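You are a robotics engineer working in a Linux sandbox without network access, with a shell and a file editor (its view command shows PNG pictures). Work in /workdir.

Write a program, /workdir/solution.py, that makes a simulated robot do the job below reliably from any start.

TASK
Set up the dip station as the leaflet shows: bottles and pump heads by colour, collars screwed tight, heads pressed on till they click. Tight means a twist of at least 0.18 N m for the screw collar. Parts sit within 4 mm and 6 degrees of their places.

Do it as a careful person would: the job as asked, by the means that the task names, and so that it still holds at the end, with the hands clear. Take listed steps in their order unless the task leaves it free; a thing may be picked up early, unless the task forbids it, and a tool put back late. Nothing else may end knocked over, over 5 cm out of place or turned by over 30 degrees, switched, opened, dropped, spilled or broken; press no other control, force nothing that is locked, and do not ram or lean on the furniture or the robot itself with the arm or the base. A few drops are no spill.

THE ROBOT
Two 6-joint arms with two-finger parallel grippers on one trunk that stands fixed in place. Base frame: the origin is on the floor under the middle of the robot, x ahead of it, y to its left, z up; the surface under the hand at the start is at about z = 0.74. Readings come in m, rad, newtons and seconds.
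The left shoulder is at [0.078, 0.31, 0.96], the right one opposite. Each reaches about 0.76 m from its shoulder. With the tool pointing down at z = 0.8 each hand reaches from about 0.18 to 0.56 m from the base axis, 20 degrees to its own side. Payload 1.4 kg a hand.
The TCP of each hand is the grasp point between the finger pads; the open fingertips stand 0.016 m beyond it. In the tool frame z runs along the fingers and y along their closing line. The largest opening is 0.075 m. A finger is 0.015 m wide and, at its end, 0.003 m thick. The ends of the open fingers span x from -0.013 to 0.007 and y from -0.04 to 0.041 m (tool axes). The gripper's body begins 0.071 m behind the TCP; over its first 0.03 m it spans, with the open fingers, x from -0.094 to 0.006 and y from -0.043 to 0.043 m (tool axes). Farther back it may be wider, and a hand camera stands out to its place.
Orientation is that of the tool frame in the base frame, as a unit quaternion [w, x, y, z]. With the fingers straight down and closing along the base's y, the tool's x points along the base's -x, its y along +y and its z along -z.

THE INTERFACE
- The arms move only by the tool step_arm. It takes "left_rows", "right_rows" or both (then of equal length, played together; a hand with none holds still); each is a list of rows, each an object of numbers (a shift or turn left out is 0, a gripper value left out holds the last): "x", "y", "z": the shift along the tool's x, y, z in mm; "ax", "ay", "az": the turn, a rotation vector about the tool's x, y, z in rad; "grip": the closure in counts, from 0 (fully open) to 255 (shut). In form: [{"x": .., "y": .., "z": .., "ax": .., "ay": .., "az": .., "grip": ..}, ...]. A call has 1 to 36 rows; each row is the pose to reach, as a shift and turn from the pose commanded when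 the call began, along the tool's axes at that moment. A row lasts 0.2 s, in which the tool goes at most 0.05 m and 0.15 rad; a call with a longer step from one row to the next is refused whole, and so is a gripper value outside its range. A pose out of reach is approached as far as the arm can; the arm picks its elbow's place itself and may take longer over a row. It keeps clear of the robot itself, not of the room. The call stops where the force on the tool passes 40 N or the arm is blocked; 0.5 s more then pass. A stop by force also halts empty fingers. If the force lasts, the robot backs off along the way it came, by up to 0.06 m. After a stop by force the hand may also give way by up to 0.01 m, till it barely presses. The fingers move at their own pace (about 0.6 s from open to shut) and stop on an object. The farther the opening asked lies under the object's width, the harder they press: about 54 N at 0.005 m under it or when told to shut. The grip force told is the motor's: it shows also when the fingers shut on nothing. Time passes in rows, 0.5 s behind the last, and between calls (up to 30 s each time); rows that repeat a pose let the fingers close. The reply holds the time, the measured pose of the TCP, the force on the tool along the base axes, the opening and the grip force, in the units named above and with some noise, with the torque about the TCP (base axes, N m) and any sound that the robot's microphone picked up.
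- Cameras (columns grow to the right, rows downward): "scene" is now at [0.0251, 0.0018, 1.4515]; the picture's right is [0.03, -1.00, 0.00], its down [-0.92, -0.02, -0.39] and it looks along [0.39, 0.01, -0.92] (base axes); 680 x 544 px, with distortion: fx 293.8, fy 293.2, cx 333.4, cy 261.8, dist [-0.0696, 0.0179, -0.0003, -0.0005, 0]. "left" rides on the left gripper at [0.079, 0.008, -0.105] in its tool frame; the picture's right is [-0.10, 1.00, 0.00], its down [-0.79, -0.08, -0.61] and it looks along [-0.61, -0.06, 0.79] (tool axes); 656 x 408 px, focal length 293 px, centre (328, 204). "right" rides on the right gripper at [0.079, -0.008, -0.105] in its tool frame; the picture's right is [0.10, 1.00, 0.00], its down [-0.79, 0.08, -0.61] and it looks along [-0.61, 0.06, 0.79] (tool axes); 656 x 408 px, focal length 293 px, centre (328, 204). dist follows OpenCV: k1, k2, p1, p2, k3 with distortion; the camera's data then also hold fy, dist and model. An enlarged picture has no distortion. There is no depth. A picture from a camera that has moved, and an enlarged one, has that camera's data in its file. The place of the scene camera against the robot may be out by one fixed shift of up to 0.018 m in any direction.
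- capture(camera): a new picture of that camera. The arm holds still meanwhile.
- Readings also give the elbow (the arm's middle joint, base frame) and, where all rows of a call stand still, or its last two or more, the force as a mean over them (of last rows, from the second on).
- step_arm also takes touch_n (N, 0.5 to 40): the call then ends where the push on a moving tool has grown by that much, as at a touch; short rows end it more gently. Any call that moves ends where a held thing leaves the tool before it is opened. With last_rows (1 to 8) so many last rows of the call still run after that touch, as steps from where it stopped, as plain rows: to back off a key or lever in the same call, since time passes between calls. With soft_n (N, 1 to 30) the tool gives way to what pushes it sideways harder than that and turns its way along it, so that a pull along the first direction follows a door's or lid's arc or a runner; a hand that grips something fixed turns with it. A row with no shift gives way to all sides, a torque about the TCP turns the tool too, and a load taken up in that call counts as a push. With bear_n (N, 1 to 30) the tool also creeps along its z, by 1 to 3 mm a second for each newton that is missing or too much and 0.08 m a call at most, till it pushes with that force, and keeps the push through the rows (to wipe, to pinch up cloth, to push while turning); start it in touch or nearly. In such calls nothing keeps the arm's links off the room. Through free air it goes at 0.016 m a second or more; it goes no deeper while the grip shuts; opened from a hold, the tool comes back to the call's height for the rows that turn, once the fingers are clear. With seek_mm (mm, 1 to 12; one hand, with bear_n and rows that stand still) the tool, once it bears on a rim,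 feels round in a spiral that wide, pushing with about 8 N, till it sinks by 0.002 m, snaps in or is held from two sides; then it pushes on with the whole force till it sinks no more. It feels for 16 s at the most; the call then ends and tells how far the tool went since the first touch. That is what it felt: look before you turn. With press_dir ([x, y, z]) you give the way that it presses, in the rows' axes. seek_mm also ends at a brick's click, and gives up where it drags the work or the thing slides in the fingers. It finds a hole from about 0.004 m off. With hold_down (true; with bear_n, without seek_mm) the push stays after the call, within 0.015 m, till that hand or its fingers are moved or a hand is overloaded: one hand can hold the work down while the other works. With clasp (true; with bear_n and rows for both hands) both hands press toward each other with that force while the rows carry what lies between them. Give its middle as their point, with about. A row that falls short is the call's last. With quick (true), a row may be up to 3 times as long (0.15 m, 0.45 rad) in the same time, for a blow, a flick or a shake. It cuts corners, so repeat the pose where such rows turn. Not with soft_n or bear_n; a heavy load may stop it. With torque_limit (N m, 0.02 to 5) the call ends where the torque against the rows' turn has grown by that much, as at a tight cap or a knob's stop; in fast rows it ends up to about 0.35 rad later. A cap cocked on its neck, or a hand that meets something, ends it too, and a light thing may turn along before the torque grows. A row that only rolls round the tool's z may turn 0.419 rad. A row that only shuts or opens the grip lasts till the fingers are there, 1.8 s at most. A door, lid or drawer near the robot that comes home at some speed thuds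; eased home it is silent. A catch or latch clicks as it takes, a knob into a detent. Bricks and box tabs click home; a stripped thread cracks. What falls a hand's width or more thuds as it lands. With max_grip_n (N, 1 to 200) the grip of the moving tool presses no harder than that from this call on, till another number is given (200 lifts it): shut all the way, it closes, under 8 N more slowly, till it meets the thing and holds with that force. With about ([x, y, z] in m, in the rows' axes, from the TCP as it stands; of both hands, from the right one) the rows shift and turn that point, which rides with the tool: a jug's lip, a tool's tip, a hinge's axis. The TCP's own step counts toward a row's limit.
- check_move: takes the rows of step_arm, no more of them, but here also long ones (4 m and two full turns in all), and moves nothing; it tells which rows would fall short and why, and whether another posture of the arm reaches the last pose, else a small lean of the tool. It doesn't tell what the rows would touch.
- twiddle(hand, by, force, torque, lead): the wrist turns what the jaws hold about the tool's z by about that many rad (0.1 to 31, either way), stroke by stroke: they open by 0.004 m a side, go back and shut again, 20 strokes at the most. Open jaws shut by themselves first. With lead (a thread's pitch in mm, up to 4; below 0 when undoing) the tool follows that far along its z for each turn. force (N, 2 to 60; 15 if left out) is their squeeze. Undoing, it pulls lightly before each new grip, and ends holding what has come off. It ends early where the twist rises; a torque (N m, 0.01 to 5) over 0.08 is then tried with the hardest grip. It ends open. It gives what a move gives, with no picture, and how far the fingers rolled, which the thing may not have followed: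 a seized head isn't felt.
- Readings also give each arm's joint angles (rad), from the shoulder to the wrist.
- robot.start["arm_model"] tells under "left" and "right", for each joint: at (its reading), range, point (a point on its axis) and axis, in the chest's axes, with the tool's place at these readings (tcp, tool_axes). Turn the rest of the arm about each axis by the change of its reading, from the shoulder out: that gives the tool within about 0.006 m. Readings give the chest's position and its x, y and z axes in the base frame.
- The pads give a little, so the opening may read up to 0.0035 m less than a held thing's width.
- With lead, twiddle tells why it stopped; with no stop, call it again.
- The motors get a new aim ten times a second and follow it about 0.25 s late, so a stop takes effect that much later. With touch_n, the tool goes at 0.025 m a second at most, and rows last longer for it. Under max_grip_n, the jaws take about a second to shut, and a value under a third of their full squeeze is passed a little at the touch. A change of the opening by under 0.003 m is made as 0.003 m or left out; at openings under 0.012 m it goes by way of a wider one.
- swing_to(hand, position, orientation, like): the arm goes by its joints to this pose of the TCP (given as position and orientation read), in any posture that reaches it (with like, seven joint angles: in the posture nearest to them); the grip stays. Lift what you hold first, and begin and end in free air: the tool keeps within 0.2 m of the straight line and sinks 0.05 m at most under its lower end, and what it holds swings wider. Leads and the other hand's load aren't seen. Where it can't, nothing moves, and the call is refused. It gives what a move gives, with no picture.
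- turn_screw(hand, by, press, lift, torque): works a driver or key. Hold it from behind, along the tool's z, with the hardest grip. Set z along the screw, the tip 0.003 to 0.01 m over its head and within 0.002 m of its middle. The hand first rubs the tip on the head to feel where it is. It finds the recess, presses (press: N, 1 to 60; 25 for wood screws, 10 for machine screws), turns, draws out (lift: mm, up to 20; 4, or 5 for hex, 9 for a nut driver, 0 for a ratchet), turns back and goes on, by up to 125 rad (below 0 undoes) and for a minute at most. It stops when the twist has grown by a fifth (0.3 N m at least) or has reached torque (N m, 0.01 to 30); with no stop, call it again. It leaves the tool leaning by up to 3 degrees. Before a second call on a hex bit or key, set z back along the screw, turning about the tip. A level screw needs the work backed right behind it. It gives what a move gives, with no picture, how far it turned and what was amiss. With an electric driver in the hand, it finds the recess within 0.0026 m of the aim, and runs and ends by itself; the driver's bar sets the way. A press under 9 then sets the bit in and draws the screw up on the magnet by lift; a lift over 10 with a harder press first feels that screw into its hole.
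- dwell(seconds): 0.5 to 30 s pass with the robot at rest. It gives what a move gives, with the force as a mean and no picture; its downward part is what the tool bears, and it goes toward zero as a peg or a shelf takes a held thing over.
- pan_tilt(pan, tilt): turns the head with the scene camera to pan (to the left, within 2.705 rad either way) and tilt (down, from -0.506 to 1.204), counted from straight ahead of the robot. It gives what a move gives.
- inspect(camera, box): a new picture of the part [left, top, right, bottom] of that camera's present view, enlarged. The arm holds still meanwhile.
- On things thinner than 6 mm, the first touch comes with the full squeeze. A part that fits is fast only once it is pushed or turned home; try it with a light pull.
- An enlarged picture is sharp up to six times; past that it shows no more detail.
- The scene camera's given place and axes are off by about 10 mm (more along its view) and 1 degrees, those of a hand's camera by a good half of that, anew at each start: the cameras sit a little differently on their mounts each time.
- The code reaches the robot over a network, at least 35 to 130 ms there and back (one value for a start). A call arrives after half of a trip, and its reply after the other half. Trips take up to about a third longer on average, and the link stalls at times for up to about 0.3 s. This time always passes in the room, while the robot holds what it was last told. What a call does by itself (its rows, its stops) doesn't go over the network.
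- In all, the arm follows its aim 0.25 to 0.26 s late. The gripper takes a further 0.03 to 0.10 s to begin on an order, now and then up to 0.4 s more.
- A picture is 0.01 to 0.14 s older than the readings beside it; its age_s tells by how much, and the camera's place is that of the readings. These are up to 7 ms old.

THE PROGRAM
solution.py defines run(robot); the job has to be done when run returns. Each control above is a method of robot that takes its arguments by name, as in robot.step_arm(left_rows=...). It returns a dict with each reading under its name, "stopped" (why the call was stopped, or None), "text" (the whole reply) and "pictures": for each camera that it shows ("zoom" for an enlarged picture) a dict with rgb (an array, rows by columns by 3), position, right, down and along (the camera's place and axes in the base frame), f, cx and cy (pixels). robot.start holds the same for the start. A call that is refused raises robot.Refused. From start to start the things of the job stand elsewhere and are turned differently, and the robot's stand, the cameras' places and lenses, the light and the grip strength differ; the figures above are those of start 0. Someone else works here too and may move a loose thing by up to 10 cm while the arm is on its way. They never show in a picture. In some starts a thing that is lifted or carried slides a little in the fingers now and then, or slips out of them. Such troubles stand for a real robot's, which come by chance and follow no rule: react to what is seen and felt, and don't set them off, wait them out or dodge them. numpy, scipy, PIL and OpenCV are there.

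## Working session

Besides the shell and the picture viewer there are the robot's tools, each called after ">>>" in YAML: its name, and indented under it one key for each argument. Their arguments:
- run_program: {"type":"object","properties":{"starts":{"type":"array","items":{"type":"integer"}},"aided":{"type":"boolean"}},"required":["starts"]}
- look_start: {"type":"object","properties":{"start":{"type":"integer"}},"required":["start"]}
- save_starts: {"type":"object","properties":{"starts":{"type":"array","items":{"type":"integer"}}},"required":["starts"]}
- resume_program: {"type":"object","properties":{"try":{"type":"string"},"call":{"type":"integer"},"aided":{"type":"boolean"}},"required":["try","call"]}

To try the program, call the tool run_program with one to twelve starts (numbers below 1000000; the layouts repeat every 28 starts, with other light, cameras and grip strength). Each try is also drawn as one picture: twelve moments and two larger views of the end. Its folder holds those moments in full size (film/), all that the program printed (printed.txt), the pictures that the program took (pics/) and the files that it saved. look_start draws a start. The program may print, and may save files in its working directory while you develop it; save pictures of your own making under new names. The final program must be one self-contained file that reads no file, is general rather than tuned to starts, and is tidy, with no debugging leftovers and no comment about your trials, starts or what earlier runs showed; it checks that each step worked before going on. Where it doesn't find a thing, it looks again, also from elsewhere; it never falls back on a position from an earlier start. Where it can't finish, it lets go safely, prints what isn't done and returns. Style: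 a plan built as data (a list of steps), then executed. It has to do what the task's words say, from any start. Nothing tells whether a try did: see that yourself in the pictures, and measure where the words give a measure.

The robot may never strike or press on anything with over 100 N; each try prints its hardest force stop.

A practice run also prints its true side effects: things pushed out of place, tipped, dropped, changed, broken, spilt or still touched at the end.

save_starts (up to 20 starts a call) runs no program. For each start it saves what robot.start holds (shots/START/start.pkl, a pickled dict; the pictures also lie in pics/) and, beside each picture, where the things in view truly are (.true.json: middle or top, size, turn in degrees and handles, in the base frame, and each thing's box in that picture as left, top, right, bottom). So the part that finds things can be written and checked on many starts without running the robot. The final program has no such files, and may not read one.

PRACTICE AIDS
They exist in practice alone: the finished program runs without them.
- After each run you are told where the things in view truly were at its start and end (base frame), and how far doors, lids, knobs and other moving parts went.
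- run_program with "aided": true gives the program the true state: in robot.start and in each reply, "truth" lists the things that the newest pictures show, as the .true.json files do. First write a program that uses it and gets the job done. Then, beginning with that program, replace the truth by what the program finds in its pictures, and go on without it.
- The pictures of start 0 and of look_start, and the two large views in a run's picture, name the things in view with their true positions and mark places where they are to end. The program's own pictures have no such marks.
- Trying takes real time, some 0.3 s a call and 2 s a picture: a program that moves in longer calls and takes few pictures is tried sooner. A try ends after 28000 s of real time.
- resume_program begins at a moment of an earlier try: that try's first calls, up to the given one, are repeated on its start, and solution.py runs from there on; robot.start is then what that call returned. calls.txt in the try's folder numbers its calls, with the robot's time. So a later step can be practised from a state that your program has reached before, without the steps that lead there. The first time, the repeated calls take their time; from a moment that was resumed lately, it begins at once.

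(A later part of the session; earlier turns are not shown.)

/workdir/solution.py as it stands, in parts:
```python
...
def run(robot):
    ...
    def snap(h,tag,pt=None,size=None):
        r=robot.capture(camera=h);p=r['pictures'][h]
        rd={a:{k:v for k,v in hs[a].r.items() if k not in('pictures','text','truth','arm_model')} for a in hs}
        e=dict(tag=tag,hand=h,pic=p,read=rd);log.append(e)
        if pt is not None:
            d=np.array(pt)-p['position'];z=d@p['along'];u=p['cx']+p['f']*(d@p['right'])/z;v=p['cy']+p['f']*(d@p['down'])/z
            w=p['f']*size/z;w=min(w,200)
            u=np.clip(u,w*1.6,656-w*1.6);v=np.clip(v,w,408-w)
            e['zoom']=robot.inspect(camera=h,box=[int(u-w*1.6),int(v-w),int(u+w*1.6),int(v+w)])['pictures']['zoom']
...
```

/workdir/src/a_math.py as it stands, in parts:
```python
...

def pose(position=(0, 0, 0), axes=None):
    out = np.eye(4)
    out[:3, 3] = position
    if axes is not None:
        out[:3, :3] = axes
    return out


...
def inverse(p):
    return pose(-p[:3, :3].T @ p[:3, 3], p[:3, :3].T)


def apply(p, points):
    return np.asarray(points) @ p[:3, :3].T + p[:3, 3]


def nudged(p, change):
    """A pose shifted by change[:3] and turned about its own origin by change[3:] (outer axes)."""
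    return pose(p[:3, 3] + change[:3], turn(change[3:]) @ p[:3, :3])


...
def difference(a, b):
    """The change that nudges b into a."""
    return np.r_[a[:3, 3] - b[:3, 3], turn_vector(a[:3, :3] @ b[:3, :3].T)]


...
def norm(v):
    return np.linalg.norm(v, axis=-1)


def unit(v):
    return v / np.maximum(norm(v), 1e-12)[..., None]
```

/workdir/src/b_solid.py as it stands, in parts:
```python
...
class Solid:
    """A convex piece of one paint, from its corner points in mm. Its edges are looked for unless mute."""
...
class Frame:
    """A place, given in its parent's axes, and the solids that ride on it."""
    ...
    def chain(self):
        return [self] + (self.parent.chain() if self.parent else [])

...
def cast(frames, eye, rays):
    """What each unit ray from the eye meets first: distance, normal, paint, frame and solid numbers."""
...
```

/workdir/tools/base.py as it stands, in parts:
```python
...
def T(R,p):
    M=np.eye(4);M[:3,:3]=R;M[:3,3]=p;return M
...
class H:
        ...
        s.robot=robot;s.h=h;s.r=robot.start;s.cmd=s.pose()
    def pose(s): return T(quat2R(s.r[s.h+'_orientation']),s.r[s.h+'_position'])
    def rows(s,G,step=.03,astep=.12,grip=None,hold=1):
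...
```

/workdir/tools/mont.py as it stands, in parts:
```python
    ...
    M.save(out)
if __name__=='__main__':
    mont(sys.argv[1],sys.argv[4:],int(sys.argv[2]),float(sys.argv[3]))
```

```bash
cd /workdir; cat > src/d_vision.py <<'E'


# ---------------------------------------------------------------- pictures

class Picture:
    """A camera picture that rides on a frame whose axes are right, down and along."""

    def __init__(self, data, frame):
        self.frame, self.f, self.centre = frame, data['f'], np.array([data['cx'], data['cy']]) + PIXEL_ORIGIN
        self.raw = np.asarray(data['rgb'])
        self.size = np.array(self.raw.shape[1::-1])
        self.rgb = cv2.GaussianBlur(self.raw.astype(np.float32), (0, 0), 0.8)
        self.slopes = [cv2.Scharr(self.rgb, cv2.CV_32F, *d, scale=1 / 32) for d in ((1, 0), (0, 1))]
        self.cast = np.zeros(3)

    def project(self, points):
        local = apply(inverse(self.frame.world), points)
        return local[..., :2] * self.f / np.maximum(local[..., 2:], 1e-3) + self.centre, local[..., 2]

    def rays(self, pixels):
        local = np.hstack([(pixels - self.centre) / self.f, np.ones((len(pixels), 1))])
        return unit(local) @ self.frame.world[:3, :3].T

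    def inside(self, pixels, margin=2):
        return np.all((pixels >= margin) & (pixels <= self.size - 1 - margin), -1)


def sample(image, pixels):
    pixels = np.asarray(pixels, np.float32)
    flat = pixels.reshape(-1, 2)
    rows = -(-len(flat) // 1024)
    padded = np.resize(flat, (rows, 1024, 2))
    values = cv2.remap(image, padded, None, cv2.INTER_LINEAR, borderMode=cv2.BORDER_REPLICATE)
    return values.reshape(rows * 1024, -1)[:len(flat)].reshape(*pixels.shape[:-1], -1)


def shade(rgb):
    """Redness, blueness and brightness, all as logarithms."""
    r, g, b = np.moveaxis(np.log(rgb + 10.), -1, 0)
    return np.stack([r - g, b - g, (r + g + b) / 3], -1)


def likeness(shades, paint):
    """How well each shade suits its paint, from 0 to 1."""
    off = np.maximum(np.maximum(SHADE_LOW[paint] - shades, shades - SHADE_HIGH[paint]), 0) / SHADE_SLACK[paint]
    return np.exp(-0.5 * np.sum(off ** 2, -1))


def outline(picture, frames, wanted, spacing=4.):
    """Points on the wanted frames' visible edges, with their picture normals and the paint on both sides."""
    eye = picture.frame.position
    found = []
    for i, frame in enumerate(frames):
        pieces = [j for j, solid in enumerate(frame.solids) if not solid.mute]
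        if frame not in wanted or not pieces:
            continue
        world = frame.world
        edges = np.vstack([frame.solids[j].edges for j in pieces])
        piece = np.concatenate([np.full(len(frame.solids[j].edges), j) for j in pieces])
        sight = apply(inverse(world), eye) - edges[:, :3]
        left, right = np.sum(edges[:, 6:9] * sight, 1) > 0, np.sum(edges[:, 9:] * sight, 1) > 0
        sharp = np.sum(edges[:, 6:9] * edges[:, 9:], 1) < np.cos(40 * DEG)
        keep = (left != right) | (sharp & left & right)
        a, b, piece = apply(world, edges[keep, :3]), apply(world, edges[keep, 3:6]), piece[keep]
        (pa, da), (pb, db) = picture.project(a), picture.project(b)
        length = np.where((da > 0.015) & (db > 0.015), np.minimum(norm(pb - pa), 900), 0)
        total = np.cumsum(length)
        marks = np.arange(spacing / 2, total[-1] if len(total) else 0, spacing)
        k = np.searchsorted(total, marks)
        share = np.clip((marks - total[k]) / np.maximum(length[k], 1e-9) + 1, 0, 1)
        tangent = unit(pb - pa)[k]
        found.append((a[k] + (b - a)[k] * share[:, None], tangent[:, ::-1] * [1, -1], np.full(len(k), i), piece[k]))
    points, normals, owner, piece = (np.concatenate(part) for part in zip(*found))
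    pixels, _ = picture.project(points)
    keep = picture.inside(pixels, 3)
    points, normals, owner, piece, pixels = points[keep], normals[keep], owner[keep], piece[keep], pixels[keep]
    rays = picture.rays(np.vstack([pixels + side * normals for side in (-0.7, 0.7, -3, 3)]))
    distance, normal, paint, hit_owner, hit_piece = (
        v.reshape(4, len(points), *v.shape[1:]) for v in cast(frames, eye, rays))
    own = (hit_owner[:2] == owner) & (hit_piece[:2] == piece)
    reach = norm(points - eye)
    step = 1.5 * MM + 5 * reach / picture.f
    unhidden = np.all(own | (distance[:2] > reach - step), 0)
    differs = (paint[0] != paint[1]) | (np.sum(normal[0] * normal[1], 1) < 0.8) | \
        (np.abs(np.minimum(distance[0], 9) - np.minimum(distance[1], 9)) > 3 * step)
    finger = PAINTS.index('finger')
    own_paint = np.where(own[0], paint[0], paint[1])
    clear = (own_paint == finger) | ~np.any((paint == finger) & (distance < reach - 8 * MM), 0)
    keep = own.any(0) & unhidden & differs & clear
    sides = np.where(paint[:2] == paint[2:], paint[:2], 0).T
    return dict(points=points[keep], pixels=pixels[keep], normals=normals[keep], sides=sides[keep],
                owner=owner[keep], piece=piece[keep], plain=(paint[0] == paint[1])[keep])


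def edge_candidates(picture, edge, reach, count=4):
    """For each outline point, the likeliest real edges along its normal: offsets in pixels and weights."""
    offsets = np.arange(-reach - 3, reach + 4.)
    normals = edge['normals'][:, None]
    tangents = normals[..., ::-1] * [1, -1]
    line = edge['pixels'][:, None] + offsets[:, None] * normals
    lines = np.stack([line + k * tangents for k in (-1.3, 0, 1.3)])
    gx, gy, rgb = (sample(image, lines).mean(0) for image in (*picture.slopes, picture.rgb))
    across = norm(gx * normals[..., :1] + gy * normals[..., 1:])
    along = norm(gx * tangents[..., :1] + gy * tangents[..., 1:])
    before, here, after = across[:, 2:-4], across[:, 3:-3], across[:, 4:-2]
    shades = shade(rgb) - picture.cast
    suits = likeness(shades[:, 1:-5], edge['sides'][:, :1]) * likeness(shades[:, 5:-1], edge['sides'][:, 1:])
    suits = np.maximum(suits, likeness(shades[:, :-6], edge['sides'][:, :1]) * likeness(shades[:, 6:], edge['sides'][:, 1:]))
    floor = (1.2 + 0.02 * rgb[:, 3:-3].mean(-1)) * np.where(edge['plain'], 1, 1.8)[:, None]
    weight = here ** 2 / (here ** 2 + floor ** 2) * (here ** 2 / (here ** 2 + along[:, 3:-3] ** 2 + 1e-6)) ** 6
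    weight *= (0.03 + 0.97 * suits) * ((here >= before) & (here > after)) * picture.inside(line[:, 3:-3])
    fine = offsets[3:-3] + 0.5 * (before - after) / np.minimum(before - 2 * here + after, -1e-6)
    best = np.argsort(-weight, 1)[:, :count]
    weight = np.take_along_axis(weight, best, 1)
    return np.where(weight > 0, np.take_along_axis(fine, best, 1), 0), weight


def edge_jacobian(picture, edge, frames, free):
    """How far each outline point moves along its normal when the free frames are nudged."""
    axes = picture.frame.world[:3, :3]
    local = apply(inverse(picture.frame.world), edge['points'])
    flat = edge['normals'] * picture.f / local[:, 2:]
    pull = np.c_[flat, -np.sum(flat * local[:, :2], 1) / local[:, 2]] @ axes.T
    jacobian = np.zeros((len(pull), 6 * len(free)))
    for k, frame in enumerate(free):
        carried = np.array([frame in other.chain() for other in frames], float)[edge['owner']]
        carried -= frame in picture.frame.chain()
        jacobian[:, 6 * k:6 * k + 6] = carried[:, None] * np.c_[pull, np.cross(edge['points'] - frame.position, pull)]
    return jacobian


def spread(shift, angle):
    """Square root of a pose's covariance, from mm and degrees (one number or one for each axis)."""
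    return np.diag(np.r_[np.ones(3) * shift * MM, np.ones(3) * angle * DEG])


class Fit:
    """Moves the free frames, each within its spread, till the wanted frames' edges lie on those in the pictures."""

    NOISE = 0.8
    STRAY = 0.15

    def __init__(self, pictures, frames, wanted, free, reach=12, search=True):
        self.pictures, self.frames, self.wanted, self.free = pictures, frames, wanted, list(free)
        self.first = [frame.local for frame in self.free]
        self.origin = [frame.world for frame in self.free]
        self.turns = [np.eye(3) if f.parent is None else f.parent.world[:3, :3] for f in self.free]
        self.root = np.zeros((6 * len(free), 6 * len(free)))
        for k, frame in enumerate(self.free):
            self.root[6 * k:6 * k + 6, 6 * k:6 * k + 6] = free[frame]
        self.state = np.zeros(len(self.root))
        self.random = np.random.default_rng(0)
        for width in [w for w in (reach, reach // 2) if w > 4] + [4, 3]:
            if not self.measure(width):
                break
            step = self.explore(width) if search and width > 4 else np.zeros_like(self.state)
            self.move(self.settle(step, (2., 1.4, 1., 1., .8, .8) if width > 3 else (.8,) * 4))

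    def measure(self, width):
        parts = []
        for picture in self.pictures:
            edge = outline(picture, self.frames, self.wanted)
            if len(edge['points']):
                parts.append((edge_jacobian(picture, edge, self.frames, self.free) @ self.root,
                              *edge_candidates(picture, edge, width), edge['owner']))
        self.owner, self.agreement = np.zeros(0, int), np.zeros(0)
        self.covariance = np.eye(len(self.state))
        if parts:
            self.jacobian, self.offsets, self.weights, self.owner = (np.concatenate(p) for p in zip(*parts))
        return bool(parts)

    def explore(self, width):
        """The best of many random steps, drawn ever more narrowly."""
        pick = self.random.permutation(len(self.offsets))[:500]
        jacobian, grid = self.jacobian[pick], np.arange(-width - 6, width + 6.5, 0.5)
        size = len(self.state)
        normal = jacobian.T @ jacobian / len(pick)
        best = np.zeros((1, size))
        for blur, scatter, count in ((max(width / 6, 1.5), width * .7, 2500), (max(width / 10, 1.3), width / 4, 1500),
                                     (1.2, width / 9, 1000)):
            table = np.log(self.STRAY + np.max(self.weights[pick, :, None] * np.exp(
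                -0.5 * ((grid - self.offsets[pick, :, None]) / blur) ** 2), 1))
            root = np.linalg.cholesky(np.linalg.inv(np.eye(size) * (width / scatter) ** 2 / 3 + normal / scatter ** 2))
            steps = np.vstack([best, best[self.random.integers(len(best), size=count)] +
                               self.random.normal(size=(count, size)) @ root.T])
            cells = np.clip(((steps @ jacobian.T - grid[0]) * 2 + .5).astype(int), 0, len(grid) - 1)
            score = table[np.arange(len(pick)), cells].sum(1) * 0.4 - 0.5 * np.sum((steps + self.state) ** 2, 1)
            best = steps[np.argsort(-score)[:12]]
        settled = [self.settle(step, (2., 1.4, 1., 1.)) for step in [*best[:6], np.zeros(size)]]
        return max(settled, key=self.merit)

    def merit(self, step):
        misses = self.offsets - (self.jacobian @ step)[:, None]
        match = np.max(self.weights * np.exp(-0.5 * misses ** 2), 1)
        return 0.4 * np.log(self.STRAY + match).sum() - 0.5 * np.sum((step + self.state) ** 2)

    def settle(self, step, blurs):
        for blur in blurs:
            near = self.weights * np.exp(-0.5 * ((self.offsets - (self.jacobian @ step)[:, None]) / blur) ** 2)
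            share = near / (near.sum(1, keepdims=True) + self.STRAY) / max(self.NOISE, blur) ** 2
            normal = (self.jacobian.T * share.sum(1)) @ self.jacobian + np.eye(len(step))
            step = np.linalg.solve(normal, self.jacobian.T @ np.sum(share * self.offsets, 1) - self.state)
        self.covariance, self.share = np.linalg.inv(normal), share
        self.agreement = np.max((self.weights > 0.15) * (np.abs(self.offsets - (self.jacobian @ step)[:, None]) < 1.3), 1)
        return step

    def move(self, step):
        self.state = self.state + step
        changes = (self.root @ self.state).reshape(-1, 6)
        for frame, first, axes, change in zip(self.free, self.first, self.turns, changes):
            frame.local = nudged(first, np.r_[axes.T @ change[:3], axes.T @ change[3:]])

    def undo(self):
        for frame, first in zip(self.free, self.first):
            frame.local = first

    def support(self, *frames):
        """The share of these frames' outline that was found, and how many points that is."""
        mine = self.agreement[np.isin(self.owner, [self.frames.index(f) for f in frames])]
        return (mine.mean() if len(mine) else 0.), int(mine.sum())

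    def doubt(self, frame):
        """The covariance of a free frame's pose."""
        rows = self.root[6 * self.free.index(frame):][:6]
        return rows @ self.covariance @ rows.T
E
cat > tools/dev.py <<'E'
import sys,pickle,json,time,glob,os
for f in('a_math','b_solid'): exec(open(f'/workdir/src/{f}.py').read())
PIXEL_ORIGIN=-0.5
SHADE_LOW=np.full((len(PAINTS),3),-9.);SHADE_HIGH=np.full((len(PAINTS),3),9.);SHADE_SLACK=np.ones((len(PAINTS),3))
if os.path.exists('/workdir/src/c_models.py'): exec(open('/workdir/src/c_models.py').read())
exec(open('/workdir/src/d_vision.py').read())
np.set_printoptions(precision=2,suppress=True,linewidth=190)
def campose(p):
    return pose(p['position'],Rotation.from_matrix(np.array([p['right'],p['down'],p['along']]).T).as_matrix())
def toolpose(r,h):
    q=r[h+'_orientation'];return pose(r[h+'_position'],Rotation.from_quat([*q[1:],q[0]]).as_matrix())
def draw(pic,frames,wanted=None,s=2,g=.7,rot=True,crop=None):
    im=cv2.resize((255*(pic.raw/255.)**g).astype(np.uint8),None,fx=s,fy=s,interpolation=cv2.INTER_CUBIC)
    e=outline(pic,frames,wanted or frames,spacing=3)
    if len(e['points']):
        o,w=edge_candidates(pic,e,3);ok=np.max((w>.15)*(np.abs(o)<1.3),1)
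        for p,k in zip(e['pixels'],ok):
            cv2.circle(im,tuple(((p+.5)*s*16-8).astype(int)),14,(0,255,255) if k else (255,0,255),-1,cv2.LINE_AA,4)
    if rot: im=im[::-1,::-1]
    if crop: im=im[int(crop[1]*s):int(crop[3]*s),int(crop[0]*s):int(crop[2]*s)]
    return np.ascontiguousarray(im)
def sheet(ims,out,cols=2):
    h=max(i.shape[0] for i in ims);w=max(i.shape[1] for i in ims)
    M=np.zeros((h*((len(ims)+cols-1)//cols),w*cols,3),np.uint8)
    for k,i in enumerate(ims): M[k//cols*h:k//cols*h+i.shape[0],k%cols*w:k%cols*w+i.shape[1]]=i
    cv2.imwrite(out,M[...,::-1])
def bundle(items,build,par,sig,iters=3,log=True,pix=False):
    """items: list of dict(pics,frames,wanted,free,setup(par)); fits shape parameters par (dict) over all items."""
    keys=list(sig);p0=np.array([par[k] for k in keys]);S=np.array([sig[k] for k in keys])
    for it in range(iters):
        shapes=build(par);alts=[build({**par,k:par[k]+.02}) for k in keys]
        Hs=np.diag(1/S**2);g=-(np.array([par[k] for k in keys])-p0)/S**2;sup=[]
        for I in items:
            for f in I['frames']:
                if f.name in shapes:f.solids=shapes[f.name]
            for f,l in I.setdefault('first',{f:f.local for f in I['free']}).items():
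                if I.get('reset'): f.local=l
            F=Fit(I['pics'],I['frames'],I['wanted'],I['free'],reach=I.get('reach',12) if it==0 or I.get('reset') else 6)
            I['fit']=F
            if not F.measure(3):continue
            F.settle(np.zeros_like(F.state),(.8,));sup.append(F.agreement.mean())
            if F.agreement.mean()<I.get('min',.4):continue
            Js=[]
            for pic in I['pics']:
                e=outline(pic,I['frames'],I['wanted'])
                if not len(e['points']):continue
                J=np.zeros((len(e['points']),len(keys)))
                for o in np.unique(e['owner']):
                    f=I['frames'][o]
                    if f.name not in shapes:continue
                    for j in np.unique(e['piece'][e['owner']==o]):
                        m=(e['owner']==o)&(e['piece']==j);s=f.solids[j];P=apply(inverse(f.world),e['points'][m])
                        A,B=s.edges[:,:3],s.edges[:,3:6];D=B-A
                        t=np.clip(np.einsum('pek,ek->pe',P[:,None]-A,D)/np.sum(D*D,1),0,1)
                        k=norm(P[:,None]-A-t[...,None]*D).argmin(1);t=t[np.arange(len(k)),k][:,None]
                        for c,alt in enumerate(alts):
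                            Q=alt[f.name][j].points
                            if Q.shape==s.points.shape and np.allclose(Q,s.points,atol=1e-9):continue
                            A2=Q[norm(A[k][:,None]-Q).argmin(1)];B2=Q[norm(B[k][:,None]-Q).argmin(1)]
                            q,_=pic.project(apply(f.world,A2*(1-t)+B2*t))
                            J[m,c]=np.clip(np.sum((q-e['pixels'][m])*e['normals'][m],1)/.02,-40,40)
                Js.append(J)
            Js=np.vstack(Js);w=F.share.sum(1);y=np.sum(F.share*F.offsets,1);Jp=F.jacobian
            A=(Jp.T*w)@Jp+np.eye(Jp.shape[1]);B=(Jp.T*w)@Js;Ai=np.linalg.inv(A)
            Hs+=(Js.T*w)@Js-B.T@Ai@B;g+=Js.T@y-B.T@Ai@(Jp.T@y-(F.state if I.get('reset') else 0))
        d=np.linalg.solve(Hs,g)
        for k,v in zip(keys,d):par[k]+=v
        if log:print(it,'support',np.mean(sup).round(3),np.min(sup).round(2),{k:round(float(par[k]),2) for k in keys})
    return par
E
cat > /tmp/fing.py <<'E'
exec(open('/workdir/tools/dev.py').read())
par=dict(xf=6.5,xt=-2,st=1.6,zk=-10,sk=6.3,xp=-11,zp=9,z2=-50,s2=23,xb=-66,sb=0.5,xft=5.5,zt=16,s3=23.)
def finger(p,sg):
    m=lambda P:[(x,sg*s,z) for x,s,z in P]
    xk=p['xp']+(p['xb']-p['xp'])*(p['zk']-p['zp'])/(-62-p['zp']);x2=p['xp']+(p['xb']-p['xp'])*(p['z2']-p['zp'])/(-62-p['zp'])
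    tip=Solid(m([(p['xft'],0,p['zt']),(p['xft'],p['st'],p['zt']),(p['xt'],0,p['zt']),(p['xt'],p['st'],p['zt']),(p['xp'],0,p['zp']),(p['xp'],2,p['zp']),(p['xf'],0,p['zk']),(p['xf'],p['sk'],p['zk']),(xk,0,p['zk']),(xk,4,p['zk'])]),'finger')
    mid=Solid(m([(p['xf'],0,p['zk']),(p['xf'],p['sk'],p['zk']),(xk,0,p['zk']),(xk,4,p['zk']),(p['xf'],3,p['z2']),(p['xf'],p['s2'],p['z2']),(x2,p['sb'],p['z2']),(x2,12,p['z2']),(p['xf'],3,-62),(p['xf'],p['s3'],-62),(p['xb'],p['sb'],-62),(p['xb'],14,-62)]),'finger')
    base=[box((-70,6.5),(-35,24),(-76,-61),'finger',mute=True)] if sg>0 else []
    return [tip,mid]+base
build=lambda p:{'f+':finger(p,1),'f-':finger(p,-1)}
def item(obs,h):
    tool=Frame('tool',[box((-94,2),(-43,43),(-101,-70),'finger',mute=True)])
    sg=1 if h=='left' else -1
    al=unit(np.array([-.609,-.06*sg,.791]));ri=unit(np.array([-.098*sg,.995,0]))
    cam=Frame('cam',local=pose([.0792,.0076*sg,-.1051],Rotation.from_matrix(np.array([ri,np.cross(al,ri),al]).T).as_matrix()),parent=tool)
    p,o=obs
    fs=[Frame('f+',local=pose([0,o/2,0]),parent=tool),Frame('f-',local=pose([0,-o/2,0]),parent=tool)]
    return dict(pics=[Picture(p,cam)],frames=fs+[tool],wanted=fs,free={cam:spread(7,.8)},reach=40,reset=True,min=.3,cam=cam,nom=cam.local)
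f=PAINTS.index('finger');SHADE_LOW[f]=[-.08,-.08,2.5];SHADE_HIGH[f]=[.08,.12,4.5];SHADE_SLACK[f]=[.06,.06,.2]
items=[]
for s in range(14):
    st=pickle.load(open(f'shots/{s}/start.pkl','rb'))
    for h in('left','right'): items.append(item((st['pictures'][h],st[h+'_opening']),h))
for s in(0,8):
    L=pickle.load(open(f'runs/004_start{s}/log.pkl','rb'))['log']
    for i in(0,2,4,46,48,50,18,64): h=L[i]['hand'];items.append(item((L[i]['pic'],L[i]['read'][h][h+'_opening']),h))
if __name__=='__main__':
    sig={k:3. for k in par if k not in('zt','xf')}
    bundle(items,build,par,sig,4)
    for I in items: print(difference(I['cam'].local,I['nom'])/np.r_[[MM]*3,[DEG]*3],I['fit'].agreement.mean().round(2))
    sheet([draw(items[i]['pics'][0],items[i]['frames'],items[i]['wanted'],s=1.5,crop=(60,0,600,290)) for i in(0,1,16,29,30,34,35,42)],'view/a.png')
E
time python3 /tmp/fing.py
```

```text
0 support 0.731 0.61 {'xt': -4.62, 'st': 2.49, 'zk': -10.14, 'sk': 6.27, 'xp': -11.08, 'zp': 10.85, 'z2': -49.93, 's2': 22.66, 'xb': -66.9, 'sb': 1.52, 'xft': 5.54, 's3': 22.72}
1 support 0.78 0.7 {'xt': -6.3, 'st': 2.63, 'zk': -9.99, 'sk': 6.25, 'xp': -10.98, 'zp': 11.14, 'z2': -49.74, 's2': 22.34, 'xb': -68.87, 'sb': 2.22, 'xft': 5.72, 's3': 22.39}
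2 support 0.796 0.67 {'xt': -6.45, 'st': 2.65, 'zk': -10.0, 'sk': 6.26, 'xp': -11.37, 'zp': 10.66, 'z2': -49.5, 's2': 22.14, 'xb': -69.65, 'sb': 2.46, 'xft': 5.78, 's3': 22.21}
3 support 0.794 0.68 {'xt': -6.41, 'st': 2.63, 'zk': -10.02, 'sk': 6.26, 'xp': -11.34, 'zp': 10.74, 'z2': -49.34, 's2': 22.01, 'xb': -69.88, 'sb': 2.48, 'xft': 5.83, 's3': 22.1}
[-4.85 -1.22 -0.86  0.11  1.03  0.32] 0.85
[-2.87 -3.32  9.49 -0.31  0.54  0.34] 0.78
[ 7.55  5.34 -4.69 -0.25  0.68  0.17] 0.84
[-11.75   2.69   3.96  -0.03   0.56  -0.76] 0.75
[-3.43 -0.29  3.44  0.4   0.79 -0.67] 0.83
[ 6.78 -4.01 -3.8  -0.41  0.87  0.1 ] 0.69
[-4.61 -4.01 -6.44  0.95  0.88  0.36] 0.83
[-1.64 -3.9  -8.72 -0.5   0.88  0.18] 0.8
[-1.72  3.4  -9.56  0.33  0.57  0.36] 0.78
[-3.8   1.   -0.73 -0.22  0.31  0.11] 0.77
[-8.08 -0.91  0.71  0.22  0.68  0.24] 0.84
[ 0.32 -2.15  0.59  0.03  1.06 -0.01] 0.8
[-5.85  2.21  7.02  0.07  0.29  0.48] 0.78
[-6.42 -0.95 17.62 -0.64  0.08  0.05] 0.85
[ 0.96 -0.97 -1.6   0.46  0.97  0.37] 0.78
[ 2.13 -3.13 -4.57 -0.15  1.09 -0.07] 0.81
[-11.78   6.41  22.22   0.31   0.3    0.48] 0.79
[-0.34 -0.18  8.9   0.25  0.27  0.96] 0.81
[-5.24 -1.26 -3.74  0.89  1.29  0.01] 0.82
[-1.    4.6   8.89  0.26 -0.29  0.05] 0.72
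[ 4.39  6.29 -5.13  0.42  1.31  0.65] 0.83
[-2.22 -1.05  9.12 -0.37  0.92  0.25] 0.82
[ 1.17 -2.44 -0.86  0.34  0.31  0.4 ] 0.76
[-3.5  -7.18  1.24  0.39  0.49  0.19] 0.77
[-1.6  -6.08 -2.91 -0.34  1.89 -0.55] 0.77
[-11.1    2.2   18.8    1.01  -0.47   0.81] 0.8
[-8.36 -0.93  4.47 -0.34  0.55  0.38] 0.83
[-4.39 -0.97 -2.49  0.24  0.58  0.83] 0.79
[-2.44 -3.42  9.75 -0.32  0.23  0.3 ] 0.73
[-4.38 -3.27  9.76 -0.16  0.98  0.21] 0.76
[-7.69 -5.23 11.5  -0.52  2.37 -1.21] 0.73
[-4.32 -1.66 -0.6   0.07  0.74  0.12] 0.85
[-7.18 -1.75 -0.77  0.26  2.05 -0.1 ] 0.79
[-7.87 -1.55  2.93  0.22  1.85  0.22] 0.81
[-2.72 -3.65  9.74 -0.32  0.41  0.2 ] 0.81
[-3.98 -1.97  0.02 -0.07  0.48  0.07] 0.85
[-0.38 -0.51  8.87  0.21  0.29  0.83] 0.71
[-2.24 -0.07  9.19  0.46  0.83  0.82] 0.81
[-4.91 -2.14 10.8   0.05  2.   -0.52] 0.8
[-11.17   4.77  21.81  -0.11   0.19  -0.15] 0.84
[-14.15   6.41  23.3    0.08   1.26   0.91] 0.76
[-5.12  2.37 13.74 -0.68  0.73 -2.36] 0.68
[-0.44 -0.41  8.99  0.27  0.3   0.84] 0.83
[-11.18   4.79  22.14  -0.1    0.19  -0.14] 0.87
real	0m22.632s
user	0m38.584s
sys	0m1.308s
```

View /workdir/view/a.png

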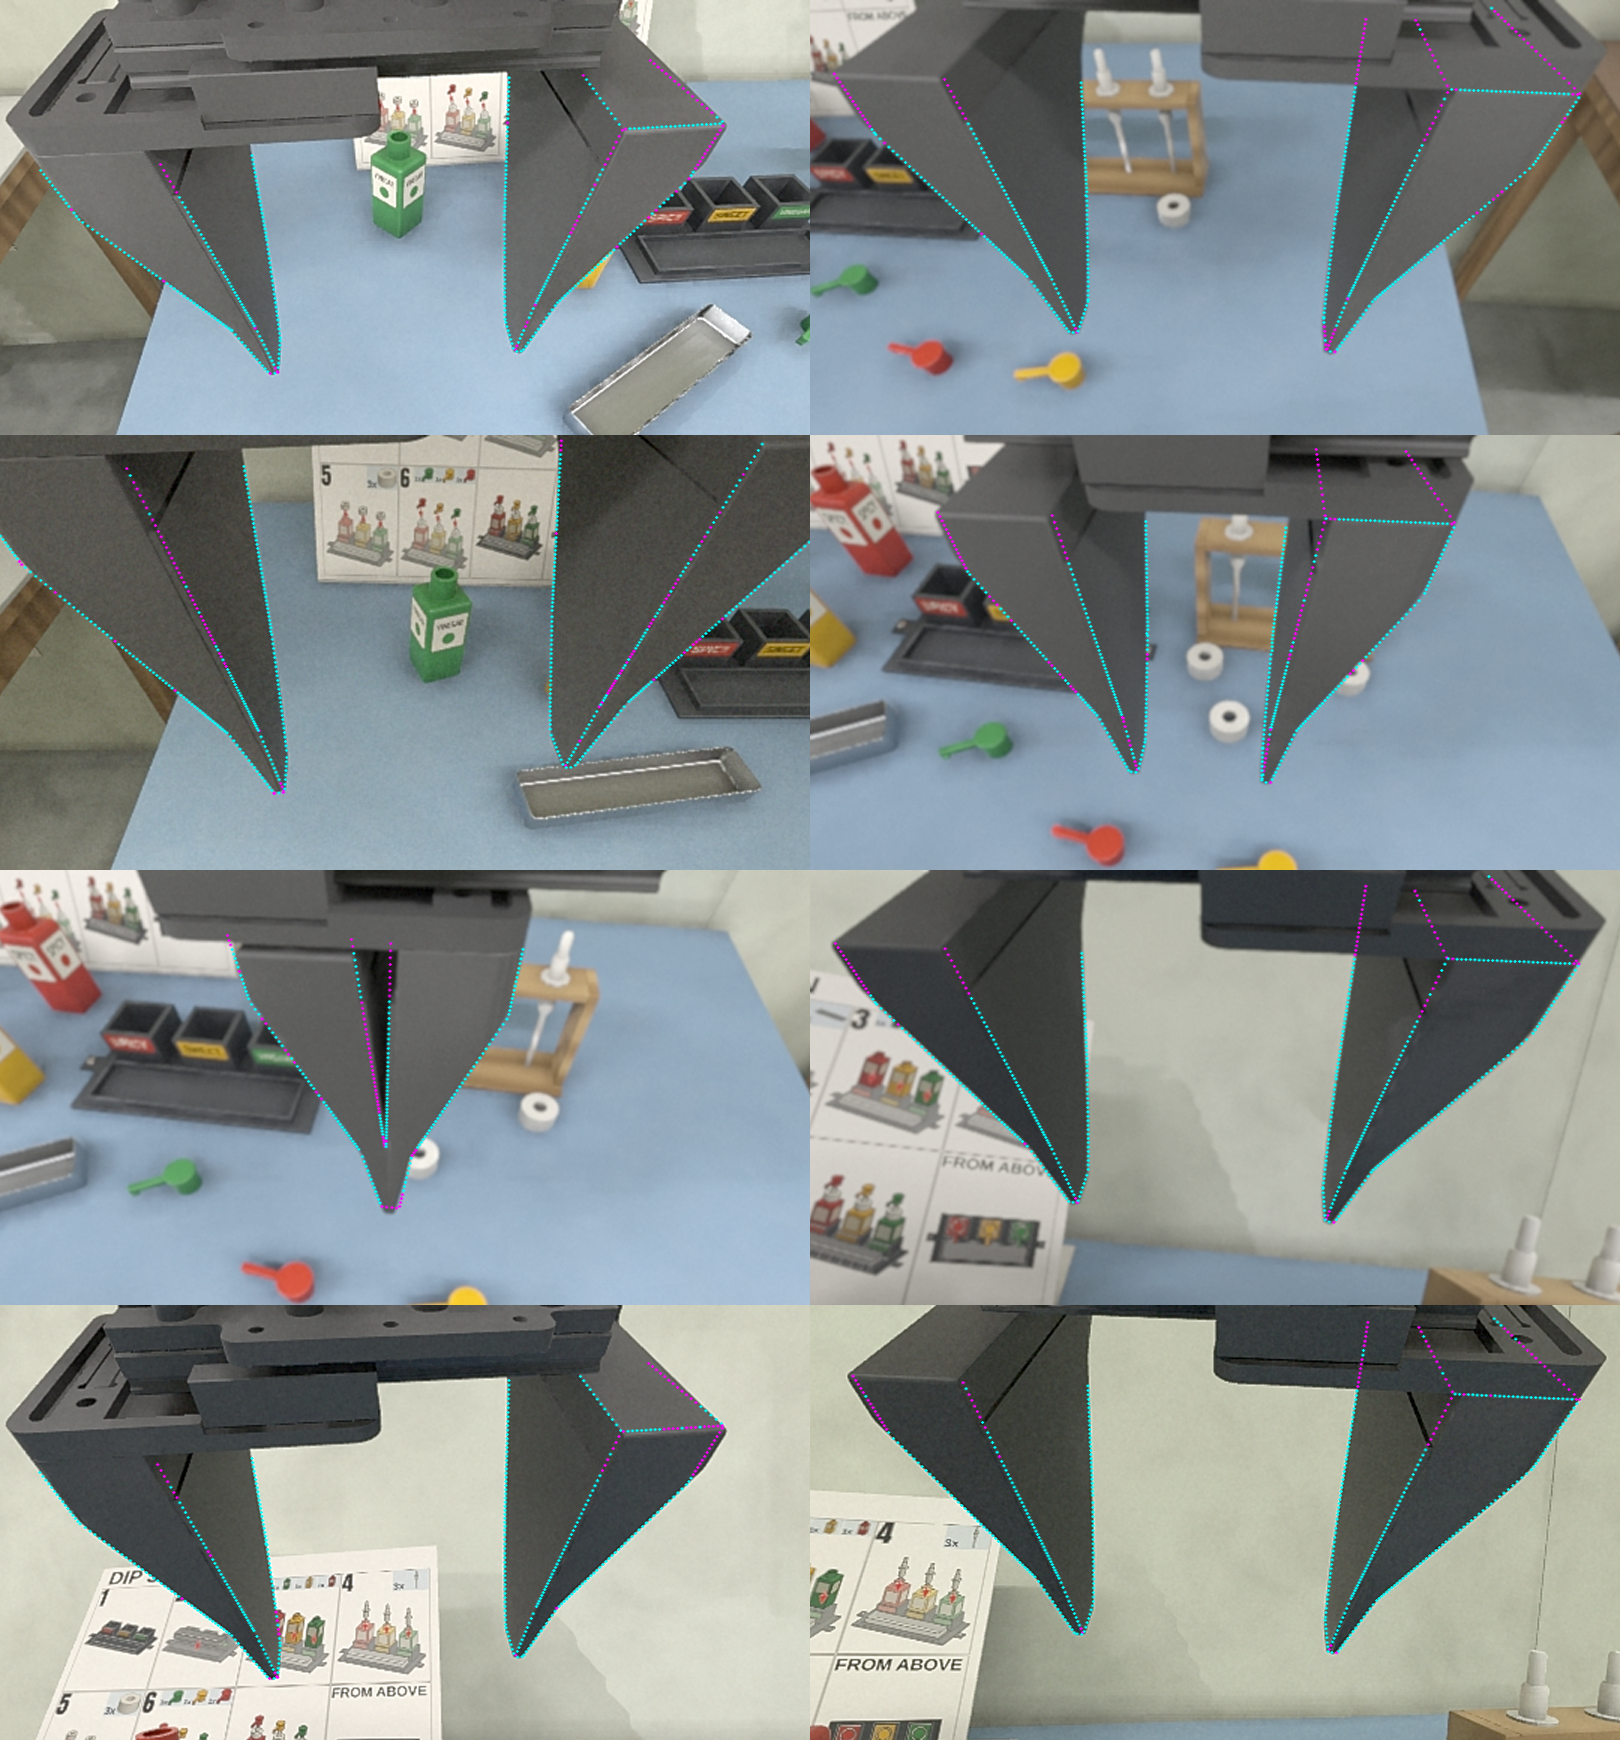

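```bash
cd /workdir; python3 - <<'E'
import re
s=open('src/d_vision.py').read()
s=s.replace('''    def __init__(self, data, frame):
        self.frame, self.f,''','''    def __init__(self, data, frame, gripper=()):
        self.gripper = list(gripper)
        self.frame, self.f,''')
s=s.replace('''    eye = picture.frame.position
    found = []''','''    eye = picture.frame.position
    frames = frames + picture.gripper
    found = [(np.zeros((0, 3)), np.zeros((0, 2)), np.zeros(0, int), np.zeros(0, int))]''')
s=s.replace('''    clear = (own_paint == finger) | ~np.any((paint == finger) & (distance < reach - 8 * MM), 0)
''','''    clear = np.where(own_paint == finger, paint[0] != paint[1], ~np.any((paint == finger) & (distance < reach - 8 * MM), 0))
''')
s=s.replace('''    rays = picture.rays(np.vstack([pixels + side''','''    if not len(points):
        return None
    rays = picture.rays(np.vstack([pixels + side''')
s=s.replace('''owner=owner[keep], piece=piece[keep], plain=(paint[0] == paint[1])[keep])''','''owner=np.array(frames)[owner[keep]], piece=piece[keep], plain=(paint[0] == paint[1])[keep]) \\
        if keep.any() else None''')
s=s.replace('def edge_jacobian(picture, edge, frames, free):','def edge_jacobian(picture, edge, free):')
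s=s.replace('''        carried = np.array([frame in other.chain() for other in frames], float)[edge['owner']]
''','''        carried = np.zeros(len(pull))
        for owner in set(edge['owner']):
            carried[edge['owner'] == owner] = frame in owner.chain()
''')
s=s.replace("if len(edge['points']):","if edge:").replace("edge_jacobian(picture, edge, self.frames, self.free)","edge_jacobian(picture, edge, self.free)")
s=s.replace("np.isin(self.owner, [self.frames.index(f) for f in frames])","np.array([owner in frames for owner in self.owner], bool)")
open('src/d_vision.py','w').write(s)
s=open('tools/dev.py').read()
s=s.replace("if len(e['points']):","if e:").replace("if not len(e['points']):continue","if not e:continue")
s=s.replace("""for o in np.unique(e['owner']):
                    f=I['frames'][o]""","""for o in set(e['owner']):
                    f=o""")
s=s.replace("for f in I['frames']:\n","for f in I['frames']+[g for p in I['pics'] for g in p.gripper]:\n")
open('tools/dev.py','w').write(s)
E
cat > /tmp/fing.py <<'E'
exec(open('/workdir/tools/dev.py').read())
par=dict(xf=6.5,xt=-6.4,st=2.6,zk=-10,sk=6.3,xp=-11.3,zp=10.7,z2=-49.3,s2=22,xb=-70,sb=2.5,xft=5.8,zt=16,s3=22.1,s0=0.,zc=14.5)
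def finger(p,sg,bar):
    m=lambda P:[(x,sg*(s+p['s0']),z) for x,s,z in P]
    xk=p['xp']+(p['xb']-p['xp'])*(p['zk']-p['zp'])/(-60-p['zp']);x2=p['xp']+(p['xb']-p['xp'])*(p['z2']-p['zp'])/(-60-p['zp'])
    tip=Solid(m([(p['xft'],0,p['zc']),(p['xft'],p['st'],p['zc']),(p['xt'],0,p['zt']),(p['xt'],p['st']-1,p['zt']),(3,0,p['zt']),(3,p['st']-1,p['zt']),(p['xp'],0,p['zp']),(p['xp'],2,p['zp']),(p['xf'],0,p['zk']),(p['xf'],p['sk'],p['zk']),(xk,0,p['zk']),(xk,4,p['zk'])]),'finger')
    mid=Solid(m([(p['xf'],0,p['zk']),(p['xf'],p['sk'],p['zk']),(xk,0,p['zk']),(xk,4,p['zk']),(p['xf'],3,p['z2']),(p['xf'],p['s2'],p['z2']),(x2,p['sb'],p['z2']),(x2,12,p['z2']),(p['xf'],3,-60),(p['xf'],p['s3'],-60),(p['xb'],p['sb'],-60),(p['xb'],14,-60)]),'finger')
    base=[box((-70,7.5),(-36*sg if bar else 0,24*sg),(-76 if bar else -63,-58),'finger',mute=True)]
    return [tip,mid]+base
build=lambda p:{'left+':finger(p,1,1),'left-':finger(p,-1,0),'right+':finger(p,1,0),'right-':finger(p,-1,1)}
def item(obs,h):
    tool=Frame('tool',[box((-94,2),(-43,43),(-101,-70),'finger',mute=True)])
    sg=1 if h=='left' else -1
    al=unit(np.array([-.609,-.06*sg,.791]));ri=unit(np.array([-.098*sg,.995,0]))
    cam=Frame('cam',local=pose([.0792,.0076*sg,-.1051],Rotation.from_matrix(np.array([ri,np.cross(al,ri),al]).T).as_matrix()),parent=tool)
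    pics=[Picture(p,cam,[Frame(h+'+',local=pose([0,o/2,0]),parent=tool),Frame(h+'-',local=pose([0,-o/2,0]),parent=tool)]) for p,o in obs]
    return dict(pics=pics,frames=[tool],wanted=[g for p in pics for g in p.gripper],free={cam:spread(7,.6)},reach=40,reset=True,min=.3,cam=cam,nom=cam.local)
f=PAINTS.index('finger');SHADE_LOW[f]=[-.08,-.08,2.5];SHADE_HIGH[f]=[.08,.12,4.5];SHADE_SLACK[f]=[.06,.06,.2]
items=[]
for s in range(14):
    st=pickle.load(open(f'shots/{s}/start.pkl','rb'))
    for h in('left','right'): items.append(item([(st['pictures'][h],st[h+'_opening'])],h))
for s in(0,8):
    L=pickle.load(open(f'runs/004_start{s}/log.pkl','rb'))['log']
    for ids in((0,1,2,3,4,18),(46,47,48,49,50,64)):
        h=L[ids[0]]['hand'];items.append(item([(L[i]['pic'],L[i]['read'][h][h+'_opening']) for i in ids],h))
if __name__=='__main__':
    sig={k:3. for k in par if k not in('zt','xf')}
    bundle(items,build,par,sig,6)
    D=np.array([difference(I['cam'].local,I['nom'])/np.r_[[MM]*3,[DEG]*3] for I in items])
    print(D[:28].mean(0),D[:28].std(0));print(D[[1,0,17,16]]);print(D[28:]);print([I['fit'].agreement.mean().round(2) for I in items])
    print(np.sqrt(np.diag(items[-1]['fit'].doubt(items[-1]['cam'])))/np.r_[[MM]*3,[DEG]*3])
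    sheet([draw(items[i]['pics'][j],items[i]['frames'],items[i]['wanted'],s=2.4,crop=(160,80,500,290)) for i,j in((29,0),(29,2),(29,4),(29,5))],'view/a.png')
E
time python3 /tmp/fing.py
```

```text
0 support 0.88 0.72 {'xt': -6.11, 'st': 2.29, 'zk': -11.86, 'sk': 6.04, 'xp': -11.57, 'zp': 10.2, 'z2': -51.13, 's2': 21.94, 'xb': -66.48, 'sb': 1.83, 'xft': 5.93, 's3': 21.91, 's0': 0.32, 'zc': 14.02}
1 support 0.911 0.77 {'xt': -6.09, 'st': 2.22, 'zk': -12.37, 'sk': 6.05, 'xp': -11.86, 'zp': 10.02, 'z2': -51.38, 's2': 21.98, 'xb': -66.21, 'sb': 1.84, 'xft': 5.88, 's3': 22.0, 's0': 0.45, 'zc': 13.91}
2 support 0.913 0.78 {'xt': -6.07, 'st': 2.2, 'zk': -12.65, 'sk': 6.15, 'xp': -11.93, 'zp': 9.93, 'z2': -51.39, 's2': 22.04, 'xb': -66.17, 'sb': 1.89, 'xft': 5.87, 's3': 22.12, 's0': 0.5, 'zc': 13.93}
3 support 0.913 0.79 {'xt': -5.99, 'st': 2.22, 'zk': -12.77, 'sk': 6.24, 'xp': -11.77, 'zp': 10.07, 'z2': -51.35, 's2': 22.13, 'xb': -66.12, 'sb': 1.93, 'xft': 5.85, 's3': 22.25, 's0': 0.55, 'zc': 13.99}
4 support 0.91 0.79 {'xt': -5.94, 'st': 2.22, 'zk': -12.78, 'sk': 6.32, 'xp': -12.1, 'zp': 9.66, 'z2': -51.27, 's2': 22.22, 'xb': -65.58, 'sb': 1.79, 'xft': 5.92, 's3': 22.41, 's0': 0.57, 'zc': 13.98}
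5 support 0.912 0.8 {'xt': -5.73, 'st': 2.22, 'zk': -12.69, 'sk': 6.48, 'xp': -11.86, 'zp': 9.74, 'z2': -51.05, 's2': 22.4, 'xb': -65.34, 'sb': 1.78, 'xft': 6.05, 's3': 22.65, 's0': 0.59, 'zc': 14.02}
[-1.5  -0.63 -0.23  0.08  0.17  0.12] [5.09 3.65 7.93 0.37 0.34 0.42]
[[ -2.18  -5.3    6.51  -0.52   0.39  -0.41]
 [ -3.23  -1.37  -3.01  -0.02   0.42   0.3 ]
 [  0.44  -1.79   5.74   0.15   0.2    0.3 ]
 [-10.62   6.4   19.68   0.12  -0.02   0.49]]
[[ -1.79  -4.05   6.62  -0.28   0.25   0.03]
 [ -3.03  -1.59  -2.89  -0.04   0.32   0.2 ]
 [  0.58  -0.78   5.48   0.35   0.2    0.66]
 [-10.33   4.99  19.42  -0.17  -0.02  -0.08]]
[np.float64(0.95), np.float64(0.92), np.float64(0.91), np.float64(0.93), np.float64(0.92), np.float64(0.87), np.float64(0.94), np.float64(0.95), np.float64(0.9), np.float64(0.88), np.float64(0.93), np.float64(0.94), np.float64(0.9), np.float64(0.92), np.float64(0.96), np.float64(0.97), np.float64(0.91), np.float64(0.95), np.float64(0.93), np.float64(0.92), np.float64(0.92), np.float64(0.94), np.float64(0.9), np.float64(0.93), np.float64(0.93), np.float64(0.88), np.float64(0.92), np.float64(0.95), np.float64(0.81), np.float64(0.84), np.float64(0.84), np.float64(0.8)]
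[0.05 0.08 0.09 0.03 0.05 0.04]
real	0m18.260s
user	0m31.887s
sys	0m0.979s
```

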